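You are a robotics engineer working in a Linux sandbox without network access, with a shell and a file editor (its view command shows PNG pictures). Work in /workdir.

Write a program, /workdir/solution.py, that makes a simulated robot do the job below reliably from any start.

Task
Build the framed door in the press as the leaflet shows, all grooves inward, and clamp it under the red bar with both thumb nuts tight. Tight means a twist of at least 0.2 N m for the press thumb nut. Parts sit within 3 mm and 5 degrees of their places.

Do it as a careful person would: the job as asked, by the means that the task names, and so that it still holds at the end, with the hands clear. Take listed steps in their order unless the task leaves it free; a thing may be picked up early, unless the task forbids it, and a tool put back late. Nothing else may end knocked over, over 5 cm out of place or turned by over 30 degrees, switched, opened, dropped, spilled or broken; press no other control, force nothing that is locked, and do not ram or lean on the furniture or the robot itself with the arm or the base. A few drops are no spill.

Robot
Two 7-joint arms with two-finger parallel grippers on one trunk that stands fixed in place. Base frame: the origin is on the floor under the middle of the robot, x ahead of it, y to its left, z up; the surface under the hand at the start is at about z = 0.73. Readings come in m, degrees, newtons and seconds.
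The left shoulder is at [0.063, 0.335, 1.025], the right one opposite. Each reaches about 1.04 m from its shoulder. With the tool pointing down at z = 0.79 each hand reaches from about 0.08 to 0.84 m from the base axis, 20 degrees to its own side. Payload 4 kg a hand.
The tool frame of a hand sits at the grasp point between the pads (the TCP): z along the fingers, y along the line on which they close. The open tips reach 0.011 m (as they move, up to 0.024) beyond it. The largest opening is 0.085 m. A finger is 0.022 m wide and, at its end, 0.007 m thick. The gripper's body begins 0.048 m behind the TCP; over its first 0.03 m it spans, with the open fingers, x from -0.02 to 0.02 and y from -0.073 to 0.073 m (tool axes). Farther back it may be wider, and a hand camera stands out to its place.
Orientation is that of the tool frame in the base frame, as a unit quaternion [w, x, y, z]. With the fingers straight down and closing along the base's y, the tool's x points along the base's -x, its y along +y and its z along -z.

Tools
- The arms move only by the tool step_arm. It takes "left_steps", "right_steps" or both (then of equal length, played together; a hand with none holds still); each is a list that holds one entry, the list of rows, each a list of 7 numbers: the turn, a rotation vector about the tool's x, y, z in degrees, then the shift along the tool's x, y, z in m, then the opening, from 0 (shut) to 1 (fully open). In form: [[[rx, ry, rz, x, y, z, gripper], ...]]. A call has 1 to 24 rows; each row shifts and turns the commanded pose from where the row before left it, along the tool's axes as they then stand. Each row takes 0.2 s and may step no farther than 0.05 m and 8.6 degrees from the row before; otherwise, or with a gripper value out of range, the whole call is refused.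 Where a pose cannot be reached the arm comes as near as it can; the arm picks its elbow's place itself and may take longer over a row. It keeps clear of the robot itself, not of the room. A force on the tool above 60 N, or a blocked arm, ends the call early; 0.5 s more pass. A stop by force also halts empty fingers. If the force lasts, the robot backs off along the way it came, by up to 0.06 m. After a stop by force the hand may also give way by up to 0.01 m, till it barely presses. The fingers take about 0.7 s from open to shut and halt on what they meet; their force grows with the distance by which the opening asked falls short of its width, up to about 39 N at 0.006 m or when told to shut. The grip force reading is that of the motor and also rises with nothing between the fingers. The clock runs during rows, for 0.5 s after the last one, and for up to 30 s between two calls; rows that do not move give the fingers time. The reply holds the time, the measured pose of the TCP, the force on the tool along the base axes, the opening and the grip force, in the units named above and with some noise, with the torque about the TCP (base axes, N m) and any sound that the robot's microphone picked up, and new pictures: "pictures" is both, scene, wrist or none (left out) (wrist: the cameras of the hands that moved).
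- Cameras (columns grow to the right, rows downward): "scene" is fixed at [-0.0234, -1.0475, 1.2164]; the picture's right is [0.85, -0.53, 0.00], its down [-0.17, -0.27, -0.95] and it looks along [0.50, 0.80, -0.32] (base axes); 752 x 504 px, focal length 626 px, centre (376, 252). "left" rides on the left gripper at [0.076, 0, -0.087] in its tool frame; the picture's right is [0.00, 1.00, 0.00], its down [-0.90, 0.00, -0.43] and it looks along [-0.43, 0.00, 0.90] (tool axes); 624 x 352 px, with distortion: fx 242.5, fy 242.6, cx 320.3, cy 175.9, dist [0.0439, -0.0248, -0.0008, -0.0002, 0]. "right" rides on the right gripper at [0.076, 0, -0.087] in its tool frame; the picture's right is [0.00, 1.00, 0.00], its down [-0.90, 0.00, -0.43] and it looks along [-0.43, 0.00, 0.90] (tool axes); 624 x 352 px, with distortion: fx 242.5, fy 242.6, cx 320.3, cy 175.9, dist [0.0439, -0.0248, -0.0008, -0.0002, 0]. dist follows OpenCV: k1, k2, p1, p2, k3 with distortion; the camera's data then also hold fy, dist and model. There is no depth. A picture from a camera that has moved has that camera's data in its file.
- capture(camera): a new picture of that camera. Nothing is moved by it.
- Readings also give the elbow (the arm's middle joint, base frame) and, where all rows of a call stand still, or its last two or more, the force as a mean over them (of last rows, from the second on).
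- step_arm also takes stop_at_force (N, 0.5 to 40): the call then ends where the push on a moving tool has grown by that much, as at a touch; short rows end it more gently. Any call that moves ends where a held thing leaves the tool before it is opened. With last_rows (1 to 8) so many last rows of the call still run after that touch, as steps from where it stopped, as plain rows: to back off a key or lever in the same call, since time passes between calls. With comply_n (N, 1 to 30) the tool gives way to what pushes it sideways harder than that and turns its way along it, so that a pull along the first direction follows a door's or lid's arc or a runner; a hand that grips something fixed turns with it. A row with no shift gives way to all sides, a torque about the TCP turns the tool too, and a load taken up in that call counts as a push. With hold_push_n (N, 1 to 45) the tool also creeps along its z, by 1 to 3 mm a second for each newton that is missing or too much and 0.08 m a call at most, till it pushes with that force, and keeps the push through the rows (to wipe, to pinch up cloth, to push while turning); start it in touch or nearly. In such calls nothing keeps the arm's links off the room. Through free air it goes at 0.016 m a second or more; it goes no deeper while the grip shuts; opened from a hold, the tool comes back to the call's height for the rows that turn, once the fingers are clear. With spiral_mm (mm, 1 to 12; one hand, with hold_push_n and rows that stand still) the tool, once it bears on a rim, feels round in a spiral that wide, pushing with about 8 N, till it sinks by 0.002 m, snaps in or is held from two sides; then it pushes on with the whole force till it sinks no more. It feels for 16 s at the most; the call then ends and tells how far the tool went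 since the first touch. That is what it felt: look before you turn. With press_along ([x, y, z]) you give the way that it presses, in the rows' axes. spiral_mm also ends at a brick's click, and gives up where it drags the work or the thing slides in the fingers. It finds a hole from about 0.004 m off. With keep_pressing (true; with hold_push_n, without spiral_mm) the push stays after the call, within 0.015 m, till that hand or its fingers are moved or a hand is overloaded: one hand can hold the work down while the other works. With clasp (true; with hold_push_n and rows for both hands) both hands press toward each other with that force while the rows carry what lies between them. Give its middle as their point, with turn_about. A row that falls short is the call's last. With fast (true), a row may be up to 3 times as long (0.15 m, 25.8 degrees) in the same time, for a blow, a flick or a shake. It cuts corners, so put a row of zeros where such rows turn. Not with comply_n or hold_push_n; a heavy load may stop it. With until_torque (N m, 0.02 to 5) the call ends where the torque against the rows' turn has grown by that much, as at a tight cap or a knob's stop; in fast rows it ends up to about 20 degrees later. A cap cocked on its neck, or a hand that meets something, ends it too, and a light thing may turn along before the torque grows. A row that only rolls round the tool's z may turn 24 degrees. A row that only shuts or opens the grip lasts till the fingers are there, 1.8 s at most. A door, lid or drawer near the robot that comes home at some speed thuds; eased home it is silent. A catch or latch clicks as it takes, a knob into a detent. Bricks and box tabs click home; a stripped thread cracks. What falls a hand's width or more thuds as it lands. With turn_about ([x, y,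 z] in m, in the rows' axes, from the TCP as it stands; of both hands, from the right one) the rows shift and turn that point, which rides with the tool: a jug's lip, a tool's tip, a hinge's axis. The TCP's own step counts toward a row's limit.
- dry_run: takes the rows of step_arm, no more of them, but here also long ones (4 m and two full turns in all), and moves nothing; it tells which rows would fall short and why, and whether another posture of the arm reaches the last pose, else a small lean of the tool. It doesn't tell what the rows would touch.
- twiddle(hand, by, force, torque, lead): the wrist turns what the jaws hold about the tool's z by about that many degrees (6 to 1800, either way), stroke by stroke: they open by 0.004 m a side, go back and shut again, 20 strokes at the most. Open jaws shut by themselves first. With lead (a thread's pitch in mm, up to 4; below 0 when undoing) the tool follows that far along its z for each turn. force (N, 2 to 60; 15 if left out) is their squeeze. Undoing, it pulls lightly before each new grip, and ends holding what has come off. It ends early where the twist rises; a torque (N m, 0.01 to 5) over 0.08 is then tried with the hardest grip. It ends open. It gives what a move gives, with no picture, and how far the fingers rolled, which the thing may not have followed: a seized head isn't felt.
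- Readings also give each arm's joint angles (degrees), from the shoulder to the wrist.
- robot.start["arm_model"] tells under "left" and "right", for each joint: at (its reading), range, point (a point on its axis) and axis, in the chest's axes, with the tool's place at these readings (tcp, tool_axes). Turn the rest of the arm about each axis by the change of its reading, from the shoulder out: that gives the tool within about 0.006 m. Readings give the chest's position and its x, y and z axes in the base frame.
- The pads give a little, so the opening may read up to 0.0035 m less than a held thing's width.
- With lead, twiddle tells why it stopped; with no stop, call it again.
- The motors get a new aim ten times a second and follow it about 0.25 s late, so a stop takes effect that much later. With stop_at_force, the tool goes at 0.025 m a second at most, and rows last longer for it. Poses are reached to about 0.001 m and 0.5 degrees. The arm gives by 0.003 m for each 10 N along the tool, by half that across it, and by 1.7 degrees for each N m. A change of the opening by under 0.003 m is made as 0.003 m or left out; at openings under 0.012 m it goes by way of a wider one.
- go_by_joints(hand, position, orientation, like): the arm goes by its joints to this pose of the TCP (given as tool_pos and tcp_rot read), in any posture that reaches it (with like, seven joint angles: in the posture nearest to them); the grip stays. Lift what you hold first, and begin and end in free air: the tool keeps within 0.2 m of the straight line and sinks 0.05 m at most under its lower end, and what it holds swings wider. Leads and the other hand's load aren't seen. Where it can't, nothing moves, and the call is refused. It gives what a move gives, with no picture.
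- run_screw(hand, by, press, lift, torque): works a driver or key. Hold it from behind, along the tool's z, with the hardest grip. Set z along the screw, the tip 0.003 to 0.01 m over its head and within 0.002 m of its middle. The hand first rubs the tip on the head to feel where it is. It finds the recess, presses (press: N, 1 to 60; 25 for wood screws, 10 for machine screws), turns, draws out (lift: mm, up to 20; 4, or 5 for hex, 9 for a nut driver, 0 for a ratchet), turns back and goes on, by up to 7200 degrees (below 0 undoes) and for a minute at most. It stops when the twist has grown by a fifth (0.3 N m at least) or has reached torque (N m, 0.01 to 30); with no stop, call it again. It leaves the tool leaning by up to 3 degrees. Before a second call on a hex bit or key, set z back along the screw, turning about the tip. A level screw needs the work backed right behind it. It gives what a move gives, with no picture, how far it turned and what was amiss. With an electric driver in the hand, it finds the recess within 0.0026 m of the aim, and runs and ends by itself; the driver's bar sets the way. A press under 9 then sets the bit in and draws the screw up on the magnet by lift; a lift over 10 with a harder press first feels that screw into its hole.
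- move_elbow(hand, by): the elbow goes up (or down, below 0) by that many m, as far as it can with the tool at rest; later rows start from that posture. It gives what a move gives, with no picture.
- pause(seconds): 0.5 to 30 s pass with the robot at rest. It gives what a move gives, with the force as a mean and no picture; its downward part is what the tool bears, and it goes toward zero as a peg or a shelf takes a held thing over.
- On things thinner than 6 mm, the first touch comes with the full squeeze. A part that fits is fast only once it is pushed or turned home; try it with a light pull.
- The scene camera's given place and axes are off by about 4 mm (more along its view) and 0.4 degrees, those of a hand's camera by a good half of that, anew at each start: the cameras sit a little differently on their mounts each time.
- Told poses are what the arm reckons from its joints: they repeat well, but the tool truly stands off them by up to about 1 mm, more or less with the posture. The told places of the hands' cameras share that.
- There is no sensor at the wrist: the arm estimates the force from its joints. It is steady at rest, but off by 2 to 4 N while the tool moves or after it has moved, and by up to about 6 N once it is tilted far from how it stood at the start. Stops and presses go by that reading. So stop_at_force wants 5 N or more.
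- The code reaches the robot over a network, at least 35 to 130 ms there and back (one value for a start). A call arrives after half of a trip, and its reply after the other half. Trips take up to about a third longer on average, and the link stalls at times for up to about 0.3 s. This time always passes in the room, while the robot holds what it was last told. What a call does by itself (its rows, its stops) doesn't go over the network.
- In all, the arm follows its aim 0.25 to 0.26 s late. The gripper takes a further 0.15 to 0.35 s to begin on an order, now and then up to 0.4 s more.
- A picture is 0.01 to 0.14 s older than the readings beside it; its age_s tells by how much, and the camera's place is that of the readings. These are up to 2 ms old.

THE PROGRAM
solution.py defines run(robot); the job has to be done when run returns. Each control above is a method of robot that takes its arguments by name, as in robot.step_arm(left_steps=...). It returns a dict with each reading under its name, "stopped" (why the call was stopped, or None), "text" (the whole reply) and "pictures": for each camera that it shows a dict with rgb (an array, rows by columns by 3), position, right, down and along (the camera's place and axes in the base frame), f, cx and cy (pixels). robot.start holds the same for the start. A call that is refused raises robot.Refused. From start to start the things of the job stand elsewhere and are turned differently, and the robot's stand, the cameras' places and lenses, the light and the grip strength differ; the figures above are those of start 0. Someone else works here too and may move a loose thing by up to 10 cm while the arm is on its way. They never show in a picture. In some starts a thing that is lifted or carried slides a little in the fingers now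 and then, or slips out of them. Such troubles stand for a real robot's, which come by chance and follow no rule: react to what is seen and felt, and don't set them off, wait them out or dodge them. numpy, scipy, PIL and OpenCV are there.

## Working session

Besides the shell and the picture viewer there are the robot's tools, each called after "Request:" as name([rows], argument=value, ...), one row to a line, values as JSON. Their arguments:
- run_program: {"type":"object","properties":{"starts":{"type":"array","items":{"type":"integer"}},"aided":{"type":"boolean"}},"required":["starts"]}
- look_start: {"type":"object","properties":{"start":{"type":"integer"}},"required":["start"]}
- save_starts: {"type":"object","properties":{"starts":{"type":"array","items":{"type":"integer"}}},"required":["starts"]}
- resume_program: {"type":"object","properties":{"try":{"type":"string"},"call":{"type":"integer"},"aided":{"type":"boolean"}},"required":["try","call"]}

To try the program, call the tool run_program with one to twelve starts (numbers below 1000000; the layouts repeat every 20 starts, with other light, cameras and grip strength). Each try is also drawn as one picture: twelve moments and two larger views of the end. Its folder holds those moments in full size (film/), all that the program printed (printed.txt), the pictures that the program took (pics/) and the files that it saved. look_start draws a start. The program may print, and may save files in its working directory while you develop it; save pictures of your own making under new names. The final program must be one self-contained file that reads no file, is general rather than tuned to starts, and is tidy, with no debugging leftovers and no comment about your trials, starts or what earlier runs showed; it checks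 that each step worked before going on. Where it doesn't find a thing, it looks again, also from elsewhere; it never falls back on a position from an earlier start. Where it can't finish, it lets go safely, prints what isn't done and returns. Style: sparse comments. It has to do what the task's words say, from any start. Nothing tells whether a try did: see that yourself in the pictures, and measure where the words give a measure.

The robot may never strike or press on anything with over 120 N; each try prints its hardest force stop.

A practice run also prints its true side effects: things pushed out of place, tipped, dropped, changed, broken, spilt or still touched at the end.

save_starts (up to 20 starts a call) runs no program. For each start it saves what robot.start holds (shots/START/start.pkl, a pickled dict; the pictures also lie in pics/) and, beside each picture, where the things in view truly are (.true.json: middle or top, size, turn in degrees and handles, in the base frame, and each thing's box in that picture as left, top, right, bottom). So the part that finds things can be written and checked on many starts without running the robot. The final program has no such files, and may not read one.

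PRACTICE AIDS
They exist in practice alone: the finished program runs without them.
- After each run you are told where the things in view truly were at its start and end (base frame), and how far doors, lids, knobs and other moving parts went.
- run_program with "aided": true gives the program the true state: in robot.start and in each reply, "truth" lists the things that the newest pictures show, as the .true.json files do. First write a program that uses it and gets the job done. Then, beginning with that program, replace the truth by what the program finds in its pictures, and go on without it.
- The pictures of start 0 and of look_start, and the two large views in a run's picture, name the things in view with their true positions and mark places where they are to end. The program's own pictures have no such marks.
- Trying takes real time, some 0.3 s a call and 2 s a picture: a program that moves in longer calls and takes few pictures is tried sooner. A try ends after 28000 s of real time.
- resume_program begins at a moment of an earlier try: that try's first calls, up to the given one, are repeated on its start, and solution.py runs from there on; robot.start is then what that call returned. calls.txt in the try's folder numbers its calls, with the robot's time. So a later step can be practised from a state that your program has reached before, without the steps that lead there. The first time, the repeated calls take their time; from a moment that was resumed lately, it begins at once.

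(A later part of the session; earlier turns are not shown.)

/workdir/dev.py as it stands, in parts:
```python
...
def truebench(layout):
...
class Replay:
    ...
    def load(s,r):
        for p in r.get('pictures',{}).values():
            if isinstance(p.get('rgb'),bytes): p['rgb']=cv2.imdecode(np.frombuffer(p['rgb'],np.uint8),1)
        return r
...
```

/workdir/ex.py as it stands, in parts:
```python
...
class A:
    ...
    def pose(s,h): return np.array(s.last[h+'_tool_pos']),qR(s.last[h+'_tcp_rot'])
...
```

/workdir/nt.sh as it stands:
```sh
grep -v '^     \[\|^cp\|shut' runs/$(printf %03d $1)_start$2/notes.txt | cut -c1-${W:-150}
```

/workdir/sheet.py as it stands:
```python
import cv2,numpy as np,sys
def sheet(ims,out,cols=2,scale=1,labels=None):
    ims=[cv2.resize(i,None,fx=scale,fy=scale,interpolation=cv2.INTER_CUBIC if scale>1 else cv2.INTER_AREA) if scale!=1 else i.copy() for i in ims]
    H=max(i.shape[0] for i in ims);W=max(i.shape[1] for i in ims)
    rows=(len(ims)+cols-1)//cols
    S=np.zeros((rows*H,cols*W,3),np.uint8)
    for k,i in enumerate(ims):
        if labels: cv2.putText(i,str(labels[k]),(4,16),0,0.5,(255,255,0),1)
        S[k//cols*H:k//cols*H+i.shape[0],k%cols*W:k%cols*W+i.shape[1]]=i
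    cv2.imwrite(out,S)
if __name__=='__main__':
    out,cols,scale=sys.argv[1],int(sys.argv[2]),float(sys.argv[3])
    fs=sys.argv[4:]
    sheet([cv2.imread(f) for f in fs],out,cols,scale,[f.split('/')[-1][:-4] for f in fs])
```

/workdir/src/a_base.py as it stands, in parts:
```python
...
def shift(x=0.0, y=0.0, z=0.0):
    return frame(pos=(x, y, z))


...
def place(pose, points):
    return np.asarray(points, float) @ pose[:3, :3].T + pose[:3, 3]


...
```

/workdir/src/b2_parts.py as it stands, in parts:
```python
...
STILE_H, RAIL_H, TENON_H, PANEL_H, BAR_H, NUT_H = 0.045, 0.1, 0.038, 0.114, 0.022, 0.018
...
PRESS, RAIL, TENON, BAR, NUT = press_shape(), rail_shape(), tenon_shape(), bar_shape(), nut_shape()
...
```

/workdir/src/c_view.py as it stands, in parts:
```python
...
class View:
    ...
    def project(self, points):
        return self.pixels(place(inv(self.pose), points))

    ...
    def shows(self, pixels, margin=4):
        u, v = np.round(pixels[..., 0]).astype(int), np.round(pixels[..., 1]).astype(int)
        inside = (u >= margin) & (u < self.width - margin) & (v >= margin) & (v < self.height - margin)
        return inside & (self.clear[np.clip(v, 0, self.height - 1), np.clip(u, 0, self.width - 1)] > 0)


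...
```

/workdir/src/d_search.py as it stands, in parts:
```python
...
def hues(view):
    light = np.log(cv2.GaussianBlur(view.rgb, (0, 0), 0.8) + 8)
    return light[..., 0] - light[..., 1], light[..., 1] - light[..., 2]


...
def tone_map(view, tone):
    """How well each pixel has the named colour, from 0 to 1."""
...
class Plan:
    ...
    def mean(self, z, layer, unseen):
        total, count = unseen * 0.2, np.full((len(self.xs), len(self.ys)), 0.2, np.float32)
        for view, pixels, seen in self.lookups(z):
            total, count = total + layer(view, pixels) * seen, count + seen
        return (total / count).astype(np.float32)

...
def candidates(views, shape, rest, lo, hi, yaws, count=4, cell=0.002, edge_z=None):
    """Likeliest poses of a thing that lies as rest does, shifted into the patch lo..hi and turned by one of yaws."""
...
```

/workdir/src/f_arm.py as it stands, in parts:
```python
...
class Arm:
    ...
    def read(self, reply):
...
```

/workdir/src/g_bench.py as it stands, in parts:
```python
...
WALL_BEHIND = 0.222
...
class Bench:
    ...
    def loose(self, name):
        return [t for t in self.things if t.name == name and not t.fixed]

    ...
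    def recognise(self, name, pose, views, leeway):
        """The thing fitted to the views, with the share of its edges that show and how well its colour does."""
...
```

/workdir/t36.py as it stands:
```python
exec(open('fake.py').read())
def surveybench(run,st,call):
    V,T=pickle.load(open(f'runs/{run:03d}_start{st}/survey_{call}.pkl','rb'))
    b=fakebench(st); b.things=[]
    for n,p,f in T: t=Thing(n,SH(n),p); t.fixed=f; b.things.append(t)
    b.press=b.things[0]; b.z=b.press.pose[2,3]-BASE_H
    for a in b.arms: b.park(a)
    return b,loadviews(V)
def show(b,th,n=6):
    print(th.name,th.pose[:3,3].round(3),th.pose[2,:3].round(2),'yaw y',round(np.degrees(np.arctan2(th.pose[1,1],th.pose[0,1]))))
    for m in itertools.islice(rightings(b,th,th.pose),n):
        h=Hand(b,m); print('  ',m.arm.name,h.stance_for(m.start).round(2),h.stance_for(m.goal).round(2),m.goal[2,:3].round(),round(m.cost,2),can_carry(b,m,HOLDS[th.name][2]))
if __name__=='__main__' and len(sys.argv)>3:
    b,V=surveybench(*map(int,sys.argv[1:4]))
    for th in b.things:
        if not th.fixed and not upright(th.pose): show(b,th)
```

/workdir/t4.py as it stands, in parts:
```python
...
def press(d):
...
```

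```bash
cd /workdir && ls runs/024_start70/*.pkl | grep survey; cat > t38.py <<'EOF'
exec(open('dev.py').read())
import re
for f in sorted(glob.glob('runs/024_start70/survey_*.pkl'),key=lambda f:int(re.findall(r'(\d+).pkl',f)[0])):
    V,T=pickle.load(open(f,'rb'))
    print(f.split('/')[-1],len(V),[(p[:3,3].round(3).tolist(),p[2,:3].round(1).tolist(),fx) for n,p,fx in T if n in('nut',)], T[0][1][:3,3].round(3))
for L in range(20):
    b=truebench(L); print(L,b.press.pose[:2,3].round(3),[t.pose[:2,3].round(3).tolist() for t in b.loose('nut')])
EOF
python t38.py; W=200 bash nt.sh 24 70 | tail -60
```

```text
runs/024_start70/survey_29.pkl
runs/024_start70/survey_472.pkl
runs/024_start70/survey_499.pkl
runs/024_start70/survey_526.pkl
runs/024_start70/survey_554.pkl
runs/024_start70/survey_56.pkl
runs/024_start70/survey_581.pkl
runs/024_start70/survey_608.pkl
runs/024_start70/survey_636.pkl
runs/024_start70/survey_663.pkl
runs/024_start70/survey_735.pkl
runs/024_start70/survey_763.pkl
runs/024_start70/survey_791.pkl
runs/024_start70/survey_819.pkl
runs/024_start70/survey_83.pkl
runs/024_start70/survey_847.pkl
survey_29.pkl 12 [([0.759, -0.108, 0.738], [-0.0, 0.0, 1.0], False)] [ 0.633 -0.079  0.747]
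survey_56.pkl 12 [([0.759, -0.108, 0.738], [-0.0, -0.0, 1.0], False)] [ 0.633 -0.079  0.747]
survey_83.pkl 24 [([0.759, -0.108, 0.739], [-0.0, -0.0, 1.0], False)] [ 0.633 -0.079  0.747]
survey_472.pkl 12 [([0.795, -0.117, 0.734], [0.0, 0.0, 1.0], False)] [ 0.633 -0.079  0.747]
survey_499.pkl 12 [([0.796, -0.117, 0.733], [0.0, 0.0, 1.0], False)] [ 0.633 -0.079  0.747]
survey_526.pkl 24 [([0.796, -0.117, 0.733], [0.0, -0.0, 1.0], False)] [ 0.633 -0.079  0.747]
survey_554.pkl 12 [([0.796, -0.117, 0.733], [0.0, 0.0, 1.0], False)] [ 0.633 -0.079  0.747]
survey_581.pkl 12 [([0.796, -0.117, 0.733], [0.0, 0.0, 1.0], False)] [ 0.633 -0.079  0.747]
survey_608.pkl 24 [([0.796, -0.117, 0.733], [0.0, 0.0, 1.0], False)] [ 0.633 -0.079  0.747]
survey_636.pkl 12 [([0.796, -0.117, 0.733], [0.0, 0.0, 1.0], False)] [ 0.633 -0.079  0.747]
survey_663.pkl 12 [([0.796, -0.117, 0.733], [0.0, 0.0, 1.0], False), ([0.483, -0.413, 0.738], [-0.0, -0.0, 1.0], False)] [ 0.633 -0.079  0.747]
survey_735.pkl 12 [([0.633, -0.257, 0.968], [0.0, 0.0, 1.0], True), ([0.796, -0.117, 0.733], [0.0, 0.0, 1.0], False)] [ 0.633 -0.079  0.747]
survey_763.pkl 12 [([0.633, -0.257, 0.968], [0.0, 0.0, 1.0], True), ([0.796, -0.117, 0.733], [0.0, 0.0, 1.0], False)] [ 0.633 -0.079  0.747]
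survey_791.pkl 12 [([0.633, -0.257, 0.968], [0.0, 0.0, 1.0], True), ([0.796, -0.117, 0.733], [0.0, 0.0, 1.0], False)] [ 0.633 -0.079  0.747]
survey_819.pkl 12 [([0.633, -0.257, 0.968], [0.0, 0.0, 1.0], True), ([0.796, -0.117, 0.733], [0.0, 0.0, 1.0], False)] [ 0.633 -0.079  0.747]
survey_847.pkl 12 [([0.633, -0.257, 0.968], [0.0, 0.0, 1.0], True), ([0.796, -0.117, 0.733], [0.0, 0.0, 1.0], False)] [ 0.633 -0.079  0.747]
0 [ 0.482 -0.179] [[0.321, -0.192], [0.444, -0.556]]
1 [ 0.533 -0.179] [[0.442, -0.49], [0.494, -0.62]]
2 [ 0.484 -0.031] [[0.294, -0.441], [0.45, -0.281]]
3 [ 0.481 -0.03 ] [[0.468, -0.341], [0.486, -0.28]]
4 [ 0.632 -0.078] [[0.732, -0.15], [0.502, -0.522]]
5 [ 0.485 -0.177] [[0.601, -0.181], [0.619, -0.425]]
6 [ 0.584 -0.082] [[0.511, -0.348], [0.697, -0.365]]
7 [ 0.58  -0.128] [[0.559, -0.377], [0.506, -0.448]]
8 [ 0.532 -0.127] [[0.608, -0.378], [0.322, -0.215]]
9 [ 0.636 -0.131] [[0.779, -0.544], [0.485, -0.528]]
10 [ 0.63  -0.082] [[0.759, -0.109], [0.483, -0.414]]
11 [ 0.632 -0.183] [[0.538, -0.581], [0.612, -0.617]]
12 [ 0.479 -0.179] [[0.588, -0.416], [0.379, -0.541]]
13 [ 0.586 -0.078] [[0.476, -0.342], [0.733, -0.386]]
14 [ 0.482 -0.129] [[0.562, -0.112], [0.443, -0.392]]
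15 [ 0.484 -0.08 ] [[0.268, -0.301], [0.587, -0.249]]
16 [ 0.484 -0.03 ] [[0.349, -0.281], [0.363, -0.451]]
17 [ 0.479 -0.033] [[0.331, -0.34], [0.61, -0.219]]
18 [ 0.63  -0.128] [[0.792, -0.311], [0.78, -0.26]]
19 [ 0.583 -0.127] [[0.53, -0.492], [0.447, -0.499]]
400 measure upper stile r 19/22 162/168 v[-0.4 0.1 0.4 0 -1.8 0]
401 lower upper stile r off[-0.3 -1.3 -0.3 -0.2 0 0.2] gap18.0 F[-1.0 -2.0 4.0] 
405 checked upper stile r 61/62 180/183 v[-0.7 -1.3 0 -0.7 0 0.1]
== red bar right [-90.   3.]
410 hover bar r d[0 -0.2 -0.1 0 0 0] 63/64
   wide [-2.8, 0.0, 0.0, 0.0, 0.4, 0.0] 0.81 0.81 0.36 0.36
421 measure bar r 30/30 197/249 v[-1.5 0.1 0.3 0.1 0.1 -0.1]
424 lower bar r off[0.5 0.6 29.6 -0.1 0 -0.1] gap30.1 F[-1.0 0 -1.0] 
   wide [0.0, 0.0, 0.0, 0.0, 0.0, 0.0] 0.83 0.83 0.341 0.341
426 measure bar r 30/30 194/241 v[-0.4 0 0 0.1 0 0]
427 lower bar r off[0.6 0.3 0 0.1 0 -0.1] gap30.1 F[-3.0 -2.0 4.0] 
431 checked bar r 62/64 210/241 v[0.5 0.2 0.6 0.6 0.1 -0.1]
== aside right nut right [ 7.6e-01 -1.1e-01  7.6e-01 -1.2e+02  1.5e+01] [  0.48  -0.     0.76 120.    15.  ] [0. 0. 1.] 2.62
436 hover nut r d[-0.4 -0.8 0 0 0 0] 88/95
TROUBLE 442 the nut slipped out of the fingers
   unwind right [-62.  15. -44.  75.  10.  95. 109.] [-26.  10.   4.  76.  -0.  94. 120.] None
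   stray nut None
472 survey missing ['nut']
   stray nut None
499 survey missing ['nut']
   stray nut None
526 survey missing ['nut']
TROUBLE 526 no hand can bring the right nut
   stray nut None
554 survey missing ['nut']
   stray nut None
581 survey missing ['nut']
   stray nut None
608 survey missing ['nut']
TROUBLE 608 no hand can bring the right nut
   stray nut (array([0.433, 0.541, 0.961]), array([-0.94,  0.32, -0.13]), np.float64(0.0), np.int64(14), np.float32(1.0))
636 survey missing ['nut']
   stray nut (array([ 0.483, -0.413,  0.738]), array([-0.02,  0.01,  1.  ]), np.float64(0.94), np.int64(467), np.float32(0.81))
663 survey missing []
== right nut right [90. -0.]
668 hover nut r d[1.3 -0.1 0.1 0 0 0] 84/89
   wide [1.4, 0.0, -1.4, 0.0, 0.0, 0.0] 0.76 0.75 0.362 0.362
679 measure nut r 42/53 45/62 v[0.8 0.4 -1.1 0 0.3 0]
682 lower nut r off[0.4 -0.6 9.1 0 -0.1 0] gap25.1 F[-1.0 1.0 1.0] row 7 
   wide [0.0, 0.0, 0.0, 0.0, 0.0, 0.0] 0.76 0.76 0.323 0.323
684 measure nut r 43/52 43/61 v[0.1 -0.1 0 0 0.3 0]
twiddle 980.0 None [22.4]
twiddle 720.0 None [19.5]
twiddle 506.0 None [21.3]
twiddle 509.0 None [22.0]
twiddle 462.0 None [20.7]
twiddle 598.0 None [21.2]
twiddle 1.0 the twist at the wrist rose to the torque asked for [21.8]
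705 checked nut r 80/85 98/108 v[0.5 -0.2 0.1 -0.1 0.5 0]
TROUBLE 705 no hand can bring the left nut
735 survey missing []
TROUBLE 735 no hand can bring the left nut
763 survey missing []
TROUBLE 763 no hand can bring the left nut
791 survey missing []
TROUBLE 791 no hand can bring the left nut
819 survey missing []
TROUBLE 819 no hand can bring the left nut
847 survey missing []
TROUBLE 847 no hand can bring the left nut
```

View /workdir/runs/024_start70/film.png

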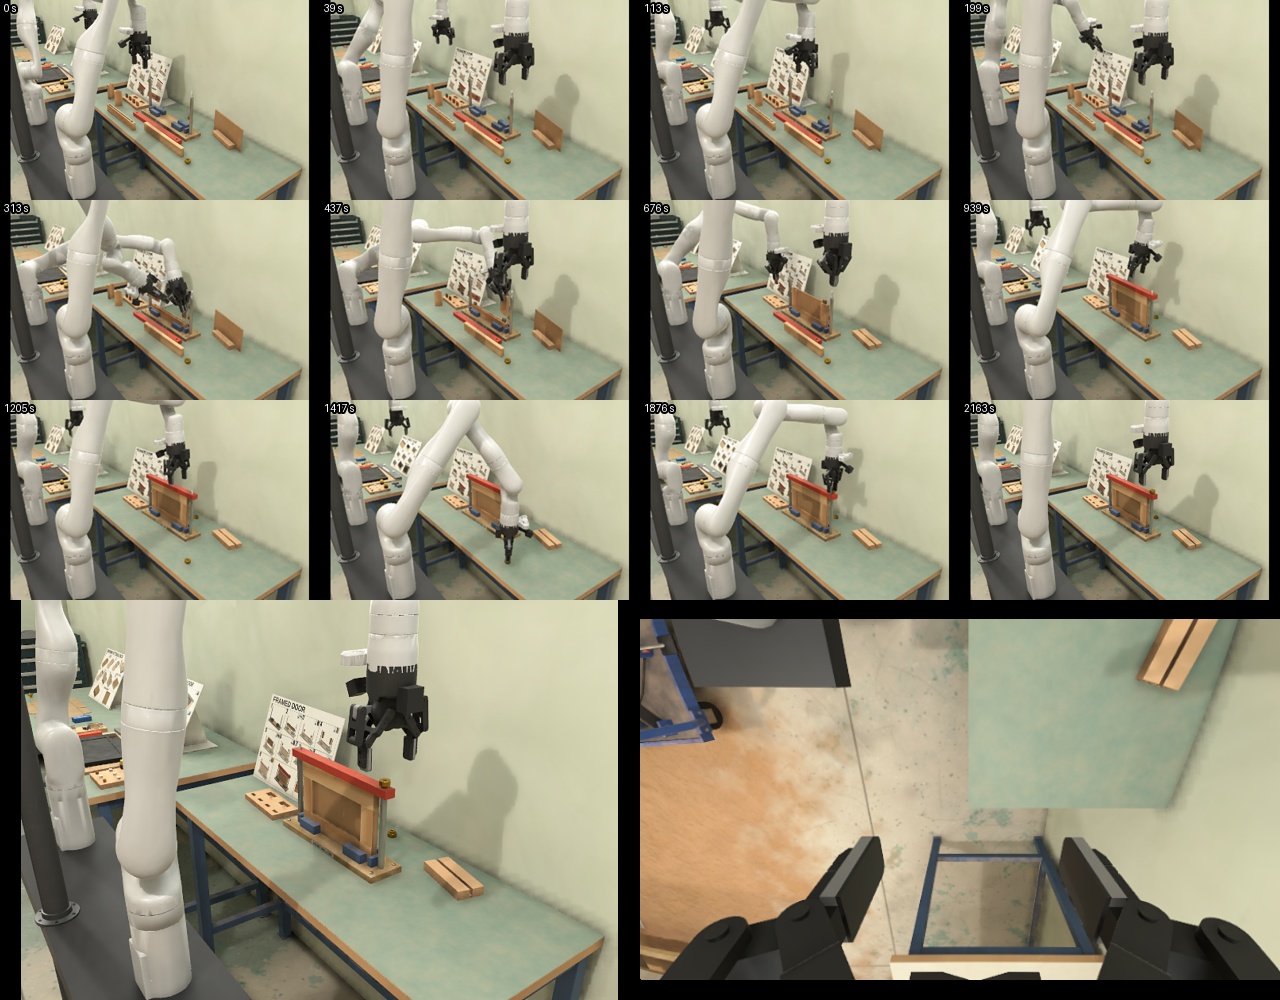

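```bash
cd /workdir && cat src/d_search.py src/c_view.py
```

```text
# ---------------------------------------------------------------- finding things

def hues(view):
    light = np.log(cv2.GaussianBlur(view.rgb, (0, 0), 0.8) + 8)
    return light[..., 0] - light[..., 1], light[..., 1] - light[..., 2]


def bench_hue(view, z):
    """Red and yellow cast of the green bench in this camera."""
    grid = np.stack(np.meshgrid(np.arange(0.3, 0.75, 0.005), np.arange(-0.55, 0.45, 0.005), [z]), -1).reshape(-1, 3)
    pixels = view.project(grid)
    u, v = np.round(pixels[view.shows(pixels)]).astype(int).T
    red, yellow = (h[v, u] for h in hues(view))
    warm = yellow > np.median(yellow) - 0.15
    green = warm & (red <= np.percentile(red[warm], 35))
    return np.median(red[green]), np.median(yellow[green])


def ramp(x, lo, hi):
    return np.clip((x - lo) / (hi - lo), 0, 1)


def tone_map(view, tone):
    """How well each pixel has the named colour, from 0 to 1."""
    if tone not in view.tones:
        red, yellow = (h - c for h, c in zip(hues(view), view.cast))
        match = {
            "wood": lambda: ramp(red, 0.09, 0.16) * ramp(red, 0.68, 0.58) * ramp(yellow, 0.58, 0.48) * ramp(yellow, -0.04, 0.02),
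            "dark wood": lambda: ramp(red, 0.27, 0.36) * ramp(yellow, 0.08, 0.14) * ramp(yellow, 0.62, 0.5),
            "red": lambda: ramp(red, 0.45, 0.6) * ramp(yellow, 0.3, 0.2),
            "brass": lambda: ramp(yellow, 0.3, 0.42) * ramp(yellow - red, 0.03, 0.13),
            "blue": lambda: ramp(yellow, -0.14, -0.24),
            "white": lambda: ramp(red, 0.01, 0.05) * ramp(red, 0.22, 0.16) * ramp(yellow, 0.08, 0.03) * ramp(yellow, -0.2, -0.14),
            "green": lambda: ramp(red, 0.14, 0.1) * ramp(yellow, -0.16, -0.1),
        }[tone]()
        view.tones[tone] = match.astype(np.float32)
    return view.tones[tone]


def tone_share(views, shape, pose, others=()):
    """Mean colour match of a thing's spots over the views that show them."""
    points, values = place(pose, shape.spots), []
    for view in views:
        pixels = view.project(points)
        u, v = np.round(pixels[view.shows(pixels) & ~hidden(view.pose[:3, 3], points, others)]).astype(int).T
        values += list(tone_map(view, shape.tone)[v, u])
    return np.mean(values) if values else 0.0


class Plan:
    """The views, laid onto level planes over a patch of the bench."""

    def __init__(self, views, lo, hi, cell):
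        self.views, self.cell = views, cell
        self.xs, self.ys = (np.arange(a, b, cell) for a, b in zip(lo, hi))
        self.cache = {}

    def lookups(self, z):
        key = round(z, 3)
        if key not in self.cache:
            rough = np.stack(np.meshgrid(self.xs[0] + 4 * self.cell * np.arange(len(self.xs) // 4 + 2),
                                         self.ys[0] + 4 * self.cell * np.arange(len(self.ys) // 4 + 2),
                                         [z], indexing="ij"), -1)[:, :, 0]
            fine = np.stack(np.meshgrid(np.arange(len(self.ys)) / 4, np.arange(len(self.xs)) / 4), -1)
            self.cache[key] = []
            for view in self.views:
                pixels = cv2.remap(view.project(rough).astype(np.float32), fine.astype(np.float32), None, cv2.INTER_LINEAR)
                seen = view.shows(pixels) & (view.pose[2, 3] > z + 0.04)
                if seen.any():
                    self.cache[key].append((view, pixels, seen))
        return self.cache[key]

    def mean(self, z, layer, unseen):
        total, count = unseen * 0.2, np.full((len(self.xs), len(self.ys)), 0.2, np.float32)
        for view, pixels, seen in self.lookups(z):
            total, count = total + layer(view, pixels) * seen, count + seen
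        return (total / count).astype(np.float32)

    def tone(self, z, tone, unseen=0.6):
        return self.mean(z, lambda view, pixels: cv2.remap(tone_map(view, tone), pixels, None, cv2.INTER_LINEAR), unseen)

    def edges(self, z, bins):
        """Edge strength for each direction of the edge."""
        def layer(view, pixels):
            flat = cv2.remap(cv2.GaussianBlur(np.sqrt(view.rgb + 40) * 26, (0, 0), 0.6), pixels, None, cv2.INTER_LINEAR)
            gx, gy = (cv2.Sobel(flat, cv2.CV_32F, *d, scale=1 / 8) for d in ((0, 1), (1, 0)))
            xx, xy, yy = (gx * gx).sum(2), (gx * gy).sum(2), (gy * gy).sum(2)
            power = xx + yy + 1e-6
            strength = ramp(np.sqrt(power), 2, 12)
            return np.array([strength * (0.5 + ((yy - xx) * np.cos(a) / 2 - xy * np.sin(a)) / power) ** 3
                             for a in np.arange(bins, dtype=np.float32) * 2 * np.pi / bins])
        return self.mean(z, layer, 0.25) * np.ones((bins, 1, 1), np.float32)


def candidates(views, shape, rest, lo, hi, yaws, count=4, cell=0.002, edge_z=None):
    """Likeliest poses of a thing that lies as rest does, shifted into the patch lo..hi and turned by one of yaws."""
    bins = 12
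    points, tangents = place(rest, shape.rows[:, :3]), shape.rows[:, 3:6] @ rest[:3, :3].T
    edge_z = points[:, 2].max() if edge_z is None else edge_z
    keep = np.flatnonzero((np.abs(points[:, 2] - edge_z) < 0.0008) & (np.abs(tangents[:, 2]) < 0.1))
    keep = keep[np.linspace(0, len(keep) - 1, min(len(keep), 120)).astype(int)]
    points, tangents, spots = points[keep], tangents[keep], place(rest, shape.spots)
    pad = int(np.linalg.norm(np.r_[points, spots][:, :2], axis=1).max() / cell) + 2
    plan = Plan(views, np.array(lo) - pad * cell, np.array(hi) + pad * cell, cell)
    tones = {z: plan.tone(z, shape.tone) for z in set(spots[:, 2].round(3))}
    edges = ndimage.gaussian_filter(plan.edges(edge_z, bins), (0, 0.6, 0.6))
    nx, ny = len(plan.xs) - 2 * pad, len(plan.ys) - 2 * pad
    best, best_yaw = np.zeros((nx, ny)), np.zeros((nx, ny))
    for yaw in yaws:
        spin = turn(EZ, yaw)
        cells = np.round(place(spin, spots)[:, :2] / cell).astype(int) + pad
        colour = sum(tones[z][i:i + nx, j:j + ny] for (i, j), z in zip(cells, spots[:, 2].round(3))) / len(spots)
        i, j = np.nonzero(colour > max(0.62, colour.max() - 0.3))
        cells = np.round(place(spin, points)[:, :2] / cell).astype(int) + pad
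        heading = np.round((np.degrees(np.arctan2(tangents[:, 1], tangents[:, 0])) + yaw) / 180 * bins).astype(int) % bins
        score = edges[heading, i[:, None] + cells[:, 0], j[:, None] + cells[:, 1]].mean(1) * colour[i, j] ** 2
        better = score > best[i, j]
        best[i[better], j[better]], best_yaw[i[better], j[better]] = score[better], yaw
    i, j = np.nonzero((best > 0) & (best == ndimage.maximum_filter(best, 7)))
    order = np.argsort(-best[i, j])[:count]
    return [level(plan.xs[a + pad], plan.ys[b + pad], 0, best_yaw[a, b]) @ rest for a, b in zip(i[order], j[order])]


def refine(views, shape, pose, others=(), leeway=(0.004, 0.004, 0.001, 0.01, 0.01, 4), radii=(4, 3, 2, 1.5)):
    """Edge fit of a pose; leeway is given along and about the base axes."""
    def at(x):
        return moved(shift(*pose[:3, 3]) @ twist([0, 0, 0, *x[3:]]) @ frame(pose[:3, :3]), x[:3])

    views = [v for v in views if len(visible(v, v.pose, shape, pose, others)[0]) > 8]
    if not views:
        return pose, Fit(np.zeros(6), np.array(leeway), [0], [0])
    fit = adjust(lambda x: [(v, v.pose, shape, at(x)) for v in views], leeway, radii, others)
    return at(fit.values), fit


def edge_tensor(view):
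    """Per pixel, the squares and the product of the x and y parts of an edge's normal, scaled by its strength up to 1."""
    if "edges" not in view.tones:
        light = cv2.GaussianBlur(np.sqrt(view.rgb + 40) * 26, (0, 0), 0.7)
        gx, gy = (cv2.Sobel(light, cv2.CV_32F, *d, scale=1 / 8) for d in ((1, 0), (0, 1)))
        tensor = np.stack([(gx * gx).sum(2), 2 * (gx * gy).sum(2), (gy * gy).sum(2)], -1)
        power = tensor[..., :1] + tensor[..., 2:] + 1e-6
        view.tones["edges"] = cv2.GaussianBlur(tensor * ramp(np.sqrt(power), 2, 12) / power * view.clear[..., None], (0, 0), 0.9)
    return view.tones["edges"]


def pose_scores(views, shape, poses, usual, others=()):
    """For poses near the usual one: how well the outline meets edges in the pictures while the flat faces meet none."""
    poses, score, total = np.array(poses, np.float32), np.zeros(len(poses)), 30
    for view in views:
        eye, relative = place(inv(usual), view.pose[:3, 3]), inv(view.pose).astype(np.float32) @ poses
        index, _, normals, weight = visible(view, view.pose, shape, usual, others)
        keep = np.unique(np.linspace(0, len(index) - 1, min(len(index), 110)).astype(int))
        (nx, ny), flat = normals[keep].T, shape.flat_points(eye, view.focal[0])
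        flat = flat[~hidden(view.pose[:3, 3], place(usual, flat), [*others, *view.screens], 3 / view.focal[0])]
        points = np.r_[shape.samples(eye)[index[keep], :3], flat].astype(np.float32)
        weights = np.r_[np.c_[nx * nx - 0.3, nx * ny, ny * ny - 0.3] * weight[keep, None], np.tile([-FLAT, 0, -FLAT], (len(flat), 1))]
        if len(keep):
            pixels = view.pixels(np.einsum("pij,sj->psi", relative[:, :3, :3], points) + relative[:, None, :3, 3])
            score += (cv2.remap(edge_tensor(view), pixels.astype(np.float32), None, cv2.INTER_LINEAR) * weights).sum((1, 2))
            total += len(keep)
    return score / total


FLAT = 1.0

# ---------------------------------------------------------------- pictures

MOUNT = frame(np.array([[0, -0.9026, -0.4305], [1, 0, 0], [0, -0.4305, 0.9026]]), (0.076, 0, -0.087))


class View:
    """A picture with its lens, the told camera pose and the pixels that the fingers hide."""

    def __init__(self, name, picture, gap=None):
        self.name = name
        self.rgb = np.asarray(picture["rgb"], np.float32)
        self.height, self.width = self.rgb.shape[:2]
        u, _, vt = np.linalg.svd(np.c_[picture["right"], picture["down"], picture["along"]])
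        self.told = frame(u @ vt, picture["position"])
        self.pose = self.told
        self.focal = np.array([picture["f"], picture.get("fy", picture["f"])], float)
        self.centre = np.array([picture["cx"], picture["cy"]], float) - 0.5
        self.dist = np.array(picture.get("dist", np.zeros(5)), float)
        self.cast, self.tones, self.screens = (0.0, 0.0), {}, []
        self.clear = np.ones((self.height, self.width), np.uint8)
        if gap is not None:
            self.mask_fingers(gap)

    def mask_fingers(self, gap):
        g, tip = gap / 2, tip_reach(gap)
        pad = [(x, g + y, tip + z) for x in (-0.012, 0.012)
               for y, z in ((-0.0005, 0.001), (0.008, 0.001), (0.018, -0.039), (-0.0005, -0.039))]
        link = [(x, y, z) for x in (-0.012, 0.019)
                for y, z in ((g + 0.003, tip - 0.038), (g + 0.034, tip - 0.043), (0.066, -0.066), (0.009, -0.075))]
        for side, points in itertools.product((-1, 1), (pad, link)):
            outline = self.pixels(place(inv(MOUNT), np.array(points) * (1, side, 1)))
            cv2.fillConvexPoly(self.clear, cv2.convexHull(np.round(outline).astype(np.int32)), 0)
        self.clear[-14:] = 0
        self.clear = cv2.erode(self.clear, np.ones((7, 7), np.uint8))

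    def pixels(self, points):
        """Pixels of points given in the camera's frame."""
        xy = points[..., :2] / np.maximum(points[..., 2:], 1e-3)
        x, y = xy[..., 0], xy[..., 1]
        k1, k2, p1, p2, k3 = self.dist
        r2 = np.minimum(x * x + y * y, 2.8)
        gain = 1 + r2 * (k1 + r2 * (k2 + r2 * k3))
        x, y = np.clip(x, -3, 3), np.clip(y, -3, 3)
        bent = np.stack([2 * p1 * x * y + p2 * (r2 + 2 * x * x), p1 * (r2 + 2 * y * y) + 2 * p2 * x * y], -1)
        return (xy * gain[..., None] + bent) * self.focal + self.centre

    def project(self, points):
        return self.pixels(place(inv(self.pose), points))

    def rays(self, pixels):
        pixels = np.asarray(pixels, float)
        ray = np.concatenate([(pixels - self.centre) / self.focal, np.ones(pixels.shape[:-1] + (1,))], -1)
        for _ in range(8):
            ray[..., :2] += (pixels - self.pixels(ray)) / self.focal
        return ray @ self.pose[:3, :3].T

    def on_plane(self, pixels, z):
        ray, eye = self.rays(pixels), self.pose[:3, 3]
        return eye + ray * ((z - eye[2]) / np.minimum(ray[..., 2:], -1e-3))

    def shows(self, pixels, margin=4):
        u, v = np.round(pixels[..., 0]).astype(int), np.round(pixels[..., 1]).astype(int)
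        inside = (u >= margin) & (u < self.width - margin) & (v >= margin) & (v < self.height - margin)
        return inside & (self.clear[np.clip(v, 0, self.height - 1), np.clip(u, 0, self.width - 1)] > 0)


def hidden(eye, points, things, halo=0.0):
    """Which points lie behind one of the (shape, pose) things, seen from eye, or far behind and within halo (rad) of it."""
    out = np.zeros(len(points), bool)
    for shape, pose in things:
        back = inv(pose)
        start = place(back, eye)
        way = place(back, points) - start
        way[np.abs(way) < 1e-9] = 1e-9
        length = np.linalg.norm(way, axis=1)
        for lo, hi in shape.boxes:
            wider = halo * np.linalg.norm(np.clip(start, lo, hi) - start)
            for more, behind in ((-0.0004, 0.003), (wider, 0.03))[:1 + (halo > 0)]:
                a, b = (lo - more - start) / way, (hi + more - start) / way
                enter, leave = np.minimum(a, b).max(1), np.maximum(a, b).min(1)
                out |= (enter < leave) & (leave > 0) & ((1 - enter) * length > behind)
    return out


def visible(view, camera, shape, pose, others=()):
    """Indices of the samples that the view shows, with their pixels and the edge normals there."""
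    relative = inv(camera) @ pose
    eye = inv(relative)[:3, 3]
    rows = shape.samples(eye)
    toward = unit(eye - rows[:, :3])
    facing = np.maximum((toward * rows[:, 6:9]).sum(1), (toward * rows[:, 9:12]).sum(1))
    points = place(relative, rows[:, :3])
    pixels = view.pixels(points)
    along = view.pixels(place(relative, rows[:, :3] + 1e-4 * rows[:, 3:6])) - pixels
    squashed = np.linalg.norm(along, axis=1) < 0.25e-4 * view.focal[0] / np.maximum(points[:, 2], 1e-3)
    index = np.flatnonzero((facing > 0.03) & (points[:, 2] > 0.02) & view.shows(pixels) & ~squashed)
    for things, halo in (([(shape, pose), *view.screens], 0), (others, 3 / view.focal[0])):
        index = index[~hidden(camera[:3, 3], place(pose, rows[index, :3]), things, halo)] if len(index) else index
    return index, pixels[index], unit(along[index])[:, ::-1] * (1, -1), rows[index, 12]


def edge_profile(view, pixels, normals, radius):
    """Colour change per pixel across the edge, in half-pixel steps out to radius."""
    offsets = np.arange(-2 * int(radius + 2.5), 2 * int(radius + 2.5) + 1) / 2
    line = pixels[:, None] + normals[:, None] * offsets[:, None]
    along = (normals[:, ::-1] * (1, -1))[:, None]
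    colours = sum(cv2.remap(view.rgb, (line + s * along).astype(np.float32), None, cv2.INTER_CUBIC,
                            borderMode=cv2.BORDER_REPLICATE) for s in (-0.8, 0, 0.8)) / 3
    slope = ndimage.gaussian_filter1d(np.sqrt(np.maximum(colours, 0) + 40) * 26, 1.1, axis=1, order=1) * 2
    return offsets, np.linalg.norm(slope, axis=2)


def edge_offsets(view, pixels, normals, radius):
    """Distance along each normal to the likeliest edge, and that edge's strength (0 where there is none)."""
    if not len(pixels):
        return np.zeros(0), np.zeros(0)
    offsets, strength = edge_profile(view, pixels, normals, radius)
    left, middle, right = strength[:, :-2], strength[:, 1:-1], strength[:, 2:]
    offsets = offsets[1:-1]
    peak = (middle >= left) & (middle > right) & (np.abs(offsets) <= radius)
    best = np.argmax(peak * np.sqrt(middle) * np.exp(-0.5 * (offsets / radius) ** 2 * 2), 1)
    a, b, c, found = (m[np.arange(len(best)), best] for m in (left, middle, right, peak))
    return offsets[best] + 0.25 * (a - c) / np.minimum(a - 2 * b + c, -1e-6) * found, b * found


class Fit:
    """Result of adjust: the values, their scatter, and per sight the share of samples that lie on an edge."""

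    def __init__(self, values, scatter, seen, matched):
        self.values, self.scatter = values, scatter
        self.seen, self.matched = np.array(seen), np.array(matched)
        self.share = self.matched.sum() / max(self.seen.sum(), 1)


def adjust(sights, sigma, radii=(5, 3, 2, 1.5), others=(), start=None):
    """Fits values so that model edges meet picture edges.

    sights(values) lists (view, camera pose, shape, pose); sigma is each value's leeway about zero.
    """
    sigma = np.asarray(sigma, float)
    values = np.zeros(len(sigma)) if start is None else np.array(start, float)
    steps = np.minimum(sigma, 1.0) * 1e-3

    def misses(x, matches):
        out = []
        for (view, camera, shape, pose), (index, target, normals, _) in zip(sights(x), matches):
            relative = inv(camera) @ pose
            points = shape.samples(inv(relative)[:3, 3])[index, :3]
            out.append(((view.pixels(place(relative, points)) - target) * normals).sum(1))
        return np.concatenate(out)

    for radius in radii:
        matches, current = [], sights(values)
        for view, camera, shape, pose in current:
            rest = [(s, p) for v, _, s, p in current if v is view and p is not pose]
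            index, pixels, normals, weight = visible(view, camera, shape, pose, [*others, *rest])
            offset, strength = edge_offsets(view, pixels, normals, radius)
            trust = weight * np.clip((strength - 3) / 15, 0, 1)
            matches.append((index, pixels + normals * offset[:, None], normals, trust))
        trust = np.concatenate([m[3] for m in matches])
        miss = misses(values, matches)
        slopes = np.array([(misses(values + d, matches) - miss) / d.sum() for d in np.diag(steps)]).T
        change = np.zeros(len(values))
        for scale in np.geomspace(radius, max(0.2 * radius, 0.35), 6):
            weight = trust / (1 + ((miss + slopes @ change) / scale) ** 2) ** 2 / 0.5 ** 2
            normal = slopes.T @ (slopes * weight[:, None]) + np.diag(sigma ** -2)
            change = -np.linalg.solve(normal, slopes.T @ (weight * miss) + values / sigma ** 2)
        values = values + change
    good = np.split((np.abs(miss + slopes @ change) < 0.8) & (trust > 0.03),
                    np.cumsum([len(m[0]) for m in matches])[:-1])
    return Fit(values, np.sqrt(np.diag(np.linalg.inv(normal))), [len(g) for g in good], [g.sum() for g in good])
```

```bash
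cd /workdir && cat src/d_stray.py; grep -n "NUT" src/b2_parts.py; sed -n 80,200p dev.py
```

```text
def stray_map(view, tone, things, floor):
    """Per pixel, what speaks for (above 0) or against a part of this colour that is none of the (shape, pose) things."""
    grid = np.stack(np.meshgrid(np.arange(0, view.width, 2), np.arange(0, view.height, 2)), -1)
    ground, covers = view.on_plane(grid, floor).reshape(-1, 3), []
    alike = [tone == "wood" if s in (PRESS, HOLDER) else s is LEAFLET or s.tone[-4:] == tone[-4:] for s, _ in things]
    for kind in (True, False):
        cover = hidden(view.pose[:3, 3], ground, [thing for thing, a in zip(things, alike) if a == kind])
        covers.append(cv2.dilate(cv2.resize(np.float32(cover).reshape(grid.shape[:2]), (view.width, view.height)), None))
    match = tone_map(view, tone)
    return match * (1 - covers[0]) * (1 - 0.4 * covers[1]) - (1 - match) * (1.5 - 1.2 * np.maximum(*covers))


def stray_volume(views, tone, things, grid):
    """The same for each point of a grid whose last axis runs up from the bench."""
    maps, volume = [stray_map(view, tone, things, grid[0, 0, 0, 2]) for view in views], []
    for points in grid:
        values = [sampled(view, image, points)[0] for view, image in zip(views, maps)]
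        volume.append(np.sum(values, 0) / (np.sum(np.abs(values), 0) + 2))
    volume = np.array(volume)
    likely = np.nonzero(volume > -0.6)
    for shape, pose in things:
        inside = box_distance(place(inv(pose), grid[likely]).T, np.array(shape.boxes)) < -0.001
        volume[likely] = np.where(inside, -0.2 if shape is HOLDER else -0.6, volume[likely])
    return volume


def sampled(view, image, points):
    """The image's values where the view shows the points (0 elsewhere), and where it does."""
    pixels = view.project(points)
    shown = view.shows(pixels)
    u, v = np.moveaxis(np.round(pixels).astype(int) * shown[..., None], -1, 0)
    return (image[v, u].T * shown.T).T, shown


def placed(poses, points):
    return points @ poses[:, :3, :3].transpose(0, 2, 1) + poses[:, None, :3, 3]


def outline_scores(views, rows, poses):
    """For any poses: how well the edge samples that face the cameras meet edges in the pictures."""
    points, ahead = placed(poses, rows[:, :3]), placed(poses, rows[:, :3] + 1e-3 * rows[:, 3:6])
    normals = [placed(poses, rows[:, i:i + 3]) - poses[:, None, :3, 3] for i in (6, 9)]
    total, count = 0, 2 * len(rows)
    for view in views:
        toward = view.pose[:3, 3] - points
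        tensor, shown = sampled(view, edge_tensor(view), points)
        shown &= np.maximum(*((toward * n).sum(-1) for n in normals)) > 0
        ny, nx = np.moveaxis(unit(view.project(ahead) - view.project(points)), -1, 0)
        meet = tensor[..., 0] * (nx * nx - 0.3) - tensor[..., 1] * nx * ny + tensor[..., 2] * (ny * ny - 0.3)
        total, count = total + (meet * shown).sum(1), count + shown.sum(1)
    return total / count


def climb(poses, score, size, steps, rng):
    """Nudges each pose at random by about each of steps (m), keeps what scores better, and returns the poses, best first."""
    scale = np.r_[1, 1, 1, 2 / np.hypot(np.roll(size, 1), np.roll(size, 2))]
    best = score(poses)
    for step in steps:
        nudges = rng.normal(size=(len(poses), 6)) * scale * step * (rng.uniform(size=(len(poses), 6)) < 0.5)
        tried = poses @ frames(Rotation.from_rotvec(nudges[:, 3:]), nudges[:, :3])
        scores = score(tried)
        poses, best = np.where((scores > best)[:, None, None], tried, poses), np.maximum(scores, best)
    return poses[np.argsort(-best)]


def strays(views, shape, things, lo, hi, cell=0.004):
    """Likeliest poses of a part that lies anyhow in the box lo..hi and is none of the (shape, pose) things."""
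    rng, size = np.random.default_rng(len(views)), shape.hi - shape.lo
    grid = np.stack(np.meshgrid(*(np.arange(a, b, cell) for a, b in zip(lo, hi)), indexing="ij"), -1)
    volume = stray_volume(views, shape.tone, things, grid)
    body = np.array(list(itertools.product(*(np.linspace(-0.36, 0.36, int(2.2 + s / 0.025)) * s for s in size))))
    rows = shape.rows[np.abs(shape.rows[:, 6:9] - shape.rows[:, 9:12]).sum(1) > 0.1]
    rows = rows[rng.permutation(len(rows))[:70]]

    def filled(poses):
        return ndimage.map_coordinates(volume, ((placed(poses, body) - lo) / cell).T, order=1, cval=-1).mean(0)

    labels, count = ndimage.label(ndimage.binary_dilation(volume > 0.25))
    weight, found = np.maximum(volume, 0) ** 2, []
    for label in 1 + np.argsort(-ndimage.sum_labels(weight, labels, 1 + np.arange(count)))[:5]:
        blob = labels == label
        seeds = rng.choice(grid[blob], 1200, p=weight[blob] / weight[blob].sum())
        near = [view for view in views if view.shows(view.project(seeds)).any()]
        poses = climb(frames(Rotation.random(len(seeds), rng), seeds), filled, size, np.geomspace(size.max() / 5, 0.003, 60), rng)
        for number, step in ((300, 0.004), (60, 0.002)):
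            poses = climb(poses[:number], lambda p: filled(p) + OUTLINE * outline_scores(near, rows, p), size,
                          np.geomspace(step, step / 3, 50), rng)
        kept = []
        for pose in poses:
            if all(np.abs(np.abs(place(inv(other) @ pose, body)) - np.abs(body)).max() > 0.004 for other in kept):
                kept.append(pose)
        found += kept[:4]
    return found


OUTLINE = 3.0
5:STILE_H, RAIL_H, TENON_H, PANEL_H, BAR_H, NUT_H = 0.045, 0.1, 0.038, 0.114, 0.022, 0.018
84:    s, top, neck = Shape("brass"), NUT_H / 2, NUT_H / 2 - 0.0113
120:PRESS, RAIL, TENON, BAR, NUT = press_shape(), rail_shape(), tenon_shape(), bar_shape(), nut_shape()
            if isinstance(p.get('rgb'),bytes): p['rgb']=cv2.imdecode(np.frombuffer(p['rgb'],np.uint8),1)
        return r
    def __getattr__(s,name):
        def call(**k):
            s.i+=1
            if s.i>=len(s.log) or s.i>s.stop: raise End()
            n,a,r=s.log[s.i]
            if n!=name: raise End(f'{s.i} {n} {name}')
            return s.load(r)
        return call
def sights(d):
    out=[]
    for r in pickle.load(open(d+'/sights.pkl','rb')):
        v=View.__new__(View); v.__dict__.update(r['view']); v.rgb=cv2.imdecode(np.frombuffer(r['png'],np.uint8),1).astype(np.float32); v.tones={}; v.screens=[(SC(b),p) for b,p in r['screens']]
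        v.clear=cv2.imdecode(np.frombuffer(r['clear'],np.uint8),0)
        r['view']=v; r['things']=[(n,SH(n),p,f) for n,p,f in r['things']]; out.append(r)
    return out
def SH(n): return {'press':PRESS,'stand':STAND}.get(n) or KIT[n][0]
def SC(b):
    s=Shape(); s.boxes=b; return s
def loadcp(path):
    class U(pickle.Unpickler):
        def persistent_load(s,k): return None if k in('robot','none') else globals()[k]
        def find_class(s,m,n): return globals()[n] if n in('Bench','Arm','Thing','Hand','Shape') else super().find_class(m,n)
    return U(open(path,'rb')).load()[1]
def mm(v): return np.round(np.array(v)*((1e3,1e3,1e3,1,1,1)*4)[:len(v)],1).tolist()
def say(*a): pass
def sightings(d,tags=('measure','checked')):
    """(record, Sighting) for every stored pair of pictures"""
    S=sights(d); arms={a.name:a for a in loadcp(d+'/cp_0.pkl')[0].arms}
    for a,b in zip(S,S[1:]):
        if a['tag'] not in tags or a['k'] or b['call']!=a['call']: continue
        be=Bench.__new__(Bench); be.things=[]
        for n,s,p,f in a['things']:
            t=Thing.__new__(Thing); t.name,t.shape,t.pose,t.fixed=n,s,p,f; be.things.append(t)
        s=Sighting.__new__(Sighting); s.bench=be; s.thing=be.things[a['index']]; s.views=[a['view'],b['view']]; s.arms=[arms[v.name] for v in s.views]
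        yield a,s
def loadviews(V):
    out=[]
    for png,clear,d in V:
        v=View.__new__(View); v.__dict__.update(d); v.rgb=cv2.imdecode(np.frombuffer(png,np.uint8),1).astype(np.float32); v.tones={}; v.screens=[]; v.clear=cv2.imdecode(np.frombuffer(clear,np.uint8),0); out.append(v)
    return out
def drop(start,k,run=22):
    V,T,name,where,new,tr=pickle.load(open(f'runs/{run:03d}_start{start}/drop_{k}.pkl','rb'))
    b=Bench.__new__(Bench); b.things=[]
    for n,p,f in T:
        t=Thing(n.replace('fallen ',''),SH(n.replace('fallen ','')),p); t.fixed=f; t.fallen='fallen' in n; b.things.append(t)
    b.press=b.things[0]; b.z=b.press.pose[2,3]-BASE_H
    return b,loadviews(V),name,where,new,tr
```

```bash
cd /workdir && cat > t38.py <<'EOF'
exec(open('t36.py').read())
ims=[]
for call in (29,472):
  b,V=surveybench(24,70,call)
  for P in ((0.483,-0.414,.739),(0.759,-0.108,.739) if call==29 else (.796,-.117,.739)):
    pose=shift(*P); b.things=[t for t in b.things if t.name!='nut']
    t=b.recognise('nut',pose,V,(0.004, 0.004, 0.0004, 0.01, 0.01, 4)); print(call,P,t.pose[:3,3],t.share,t.tone,t.support)
    for v in V:
        px=v.project(np.array([P]))
        if v.shows(px)[0]:
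            u,w=px[0].round().astype(int); pts=v.project(place(t.pose,NUT.spots)).round().astype(int)
            red,yel=(h[pts[:,1],pts[:,0]]-c for h,c in zip(hues(v),v.cast))
            print('   ',v.name,u,w,np.round(v.cast,2),'red',red.mean().round(2),'yel',yel.mean().round(2),tone_map(v,'brass')[pts[:,1],pts[:,0]].mean().round(2), v.rgb[pts[:,1],pts[:,0]].mean(0).round())
            c=np.pad(v.rgb,((20,20),(20,20),(0,0)))[w:w+40,u:u+40]; ims.append(cv2.resize(c.astype(np.uint8)[...,::-1],None,fx=4,fy=4,interpolation=cv2.INTER_CUBIC))
  x,y=b.press.pose[:2,3]
  print([p[:2,3].round(3) for p in candidates(V,NUT,shift(z=b.z+NUT_H/2),(x-.26,y-.72),(x+WALL_BEHIND,y+.72),[0],5,.002,None)])
while len(ims)%8: ims.append(ims[0]*0)
cv2.imwrite('v/a.png',np.vstack([np.hstack(ims[i:i+8]) for i in range(0,len(ims),8)]))
EOF
python t38.py; sed -n 82,98p src/b2_parts.py
```

```text
29 (0.483, -0.414, 0.739) [ 0.4833 -0.4131  0.7383] 0.8354700854700855 0.515873 314
    right 263 102 [-0.06  0.17] red 0.06 yel 0.4 0.68 [255. 254. 139.]
    right 286 195 [-0.06  0.17] red 0.16 yel 0.45 0.95 [252. 228. 124.]
    right 384 260 [-0.06  0.17] red 0.06 yel 0.1 0.0 [255. 254. 194.]
    left 617 258 [-0.04  0.17] red 0.28 yel 0.6 0.7 [173. 137.  66.]
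    left 350 262 [-0.04  0.17] red 0.18 yel 0.27 0.31 [215. 186. 120.]
29 (0.759, -0.108, 0.739) [ 0.7587 -0.1078  0.7386] 0.9647473560517039 1.0 791
    right 563 88 [-0.06  0.17] red 0.3 yel 0.8 1.0 [160. 124.  41.]
    right 464 14 [-0.06  0.17] red 0.31 yel 0.86 1.0 [151. 116.  35.]
    right 218 109 [-0.06  0.17] red 0.27 yel 0.72 1.0 [249. 199.  78.]
    right 338 124 [-0.06  0.17] red 0.28 yel 0.76 1.0 [197. 154.  55.]
    right 187 97 [-0.06  0.17] red 0.3 yel 0.78 1.0 [201. 157.  58.]
    left 41 70 [-0.04  0.17] red 0.3 yel 0.85 1.0 [156. 118.  38.]
    left 455 109 [-0.04  0.17] red 0.28 yel 0.74 1.0 [212. 164.  62.]
    left 338 123 [-0.04  0.17] red 0.27 yel 0.75 1.0 [201. 156.  56.]
    left 455 130 [-0.04  0.17] red 0.29 yel 0.82 1.0 [177. 136.  46.]
[array([ 0.759, -0.109])]
472 (0.483, -0.414, 0.739) [ 0.4834 -0.413   0.7384] 0.9337748344370861 0.6918037 393
def nut_shape():
    """A knurled head on a narrow collar."""
    s, top, neck = Shape("brass"), NUT_H / 2, NUT_H / 2 - 0.0113
    for z0, z1, radius in ((neck, top, 0.0129), (-top, neck, 0.0075)):
        s.rod(0, 0, z0, z1, radius)
        s.ring(0, 0, z0, radius, -1, convex=True, count=36)
    s.ring(0, 0, top, 0.0129, convex=True, count=36)
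    for up, (x, y) in ((1, (0.0122, 0.0055)), (-1, (0.0055, 0.0122))):
        s.ring(0, 0, up * top, 0.0043, up)
        s.solid((-x, -y, neck), (x, y, top))
    s.spots = [(0.0085 * np.cos(a), 0.0085 * np.sin(a), 0.004) for a in np.arange(8) * np.pi / 4]
    done = s.done()
    done.lo, done.hi = -np.array([0.013, 0.013, top]), np.array([0.013, 0.013, top])
    return done


def holder_shape():Traceback (most recent call last):
  File "/workdir/t38.py", line 12, in <module>
    red,yel=(h[pts[:,1],pts[:,0]]-c for h,c in zip(hues(v),v.cast))
    ^^^^^^^
  File "/workdir/t38.py", line 12, in <genexpr>
    red,yel=(h[pts[:,1],pts[:,0]]-c for h,c in zip(hues(v),v.cast))
             ~^^^^^^^^^^^^^^^^^^^
IndexError: index 625 is out of bounds for axis 1 with size 624
```

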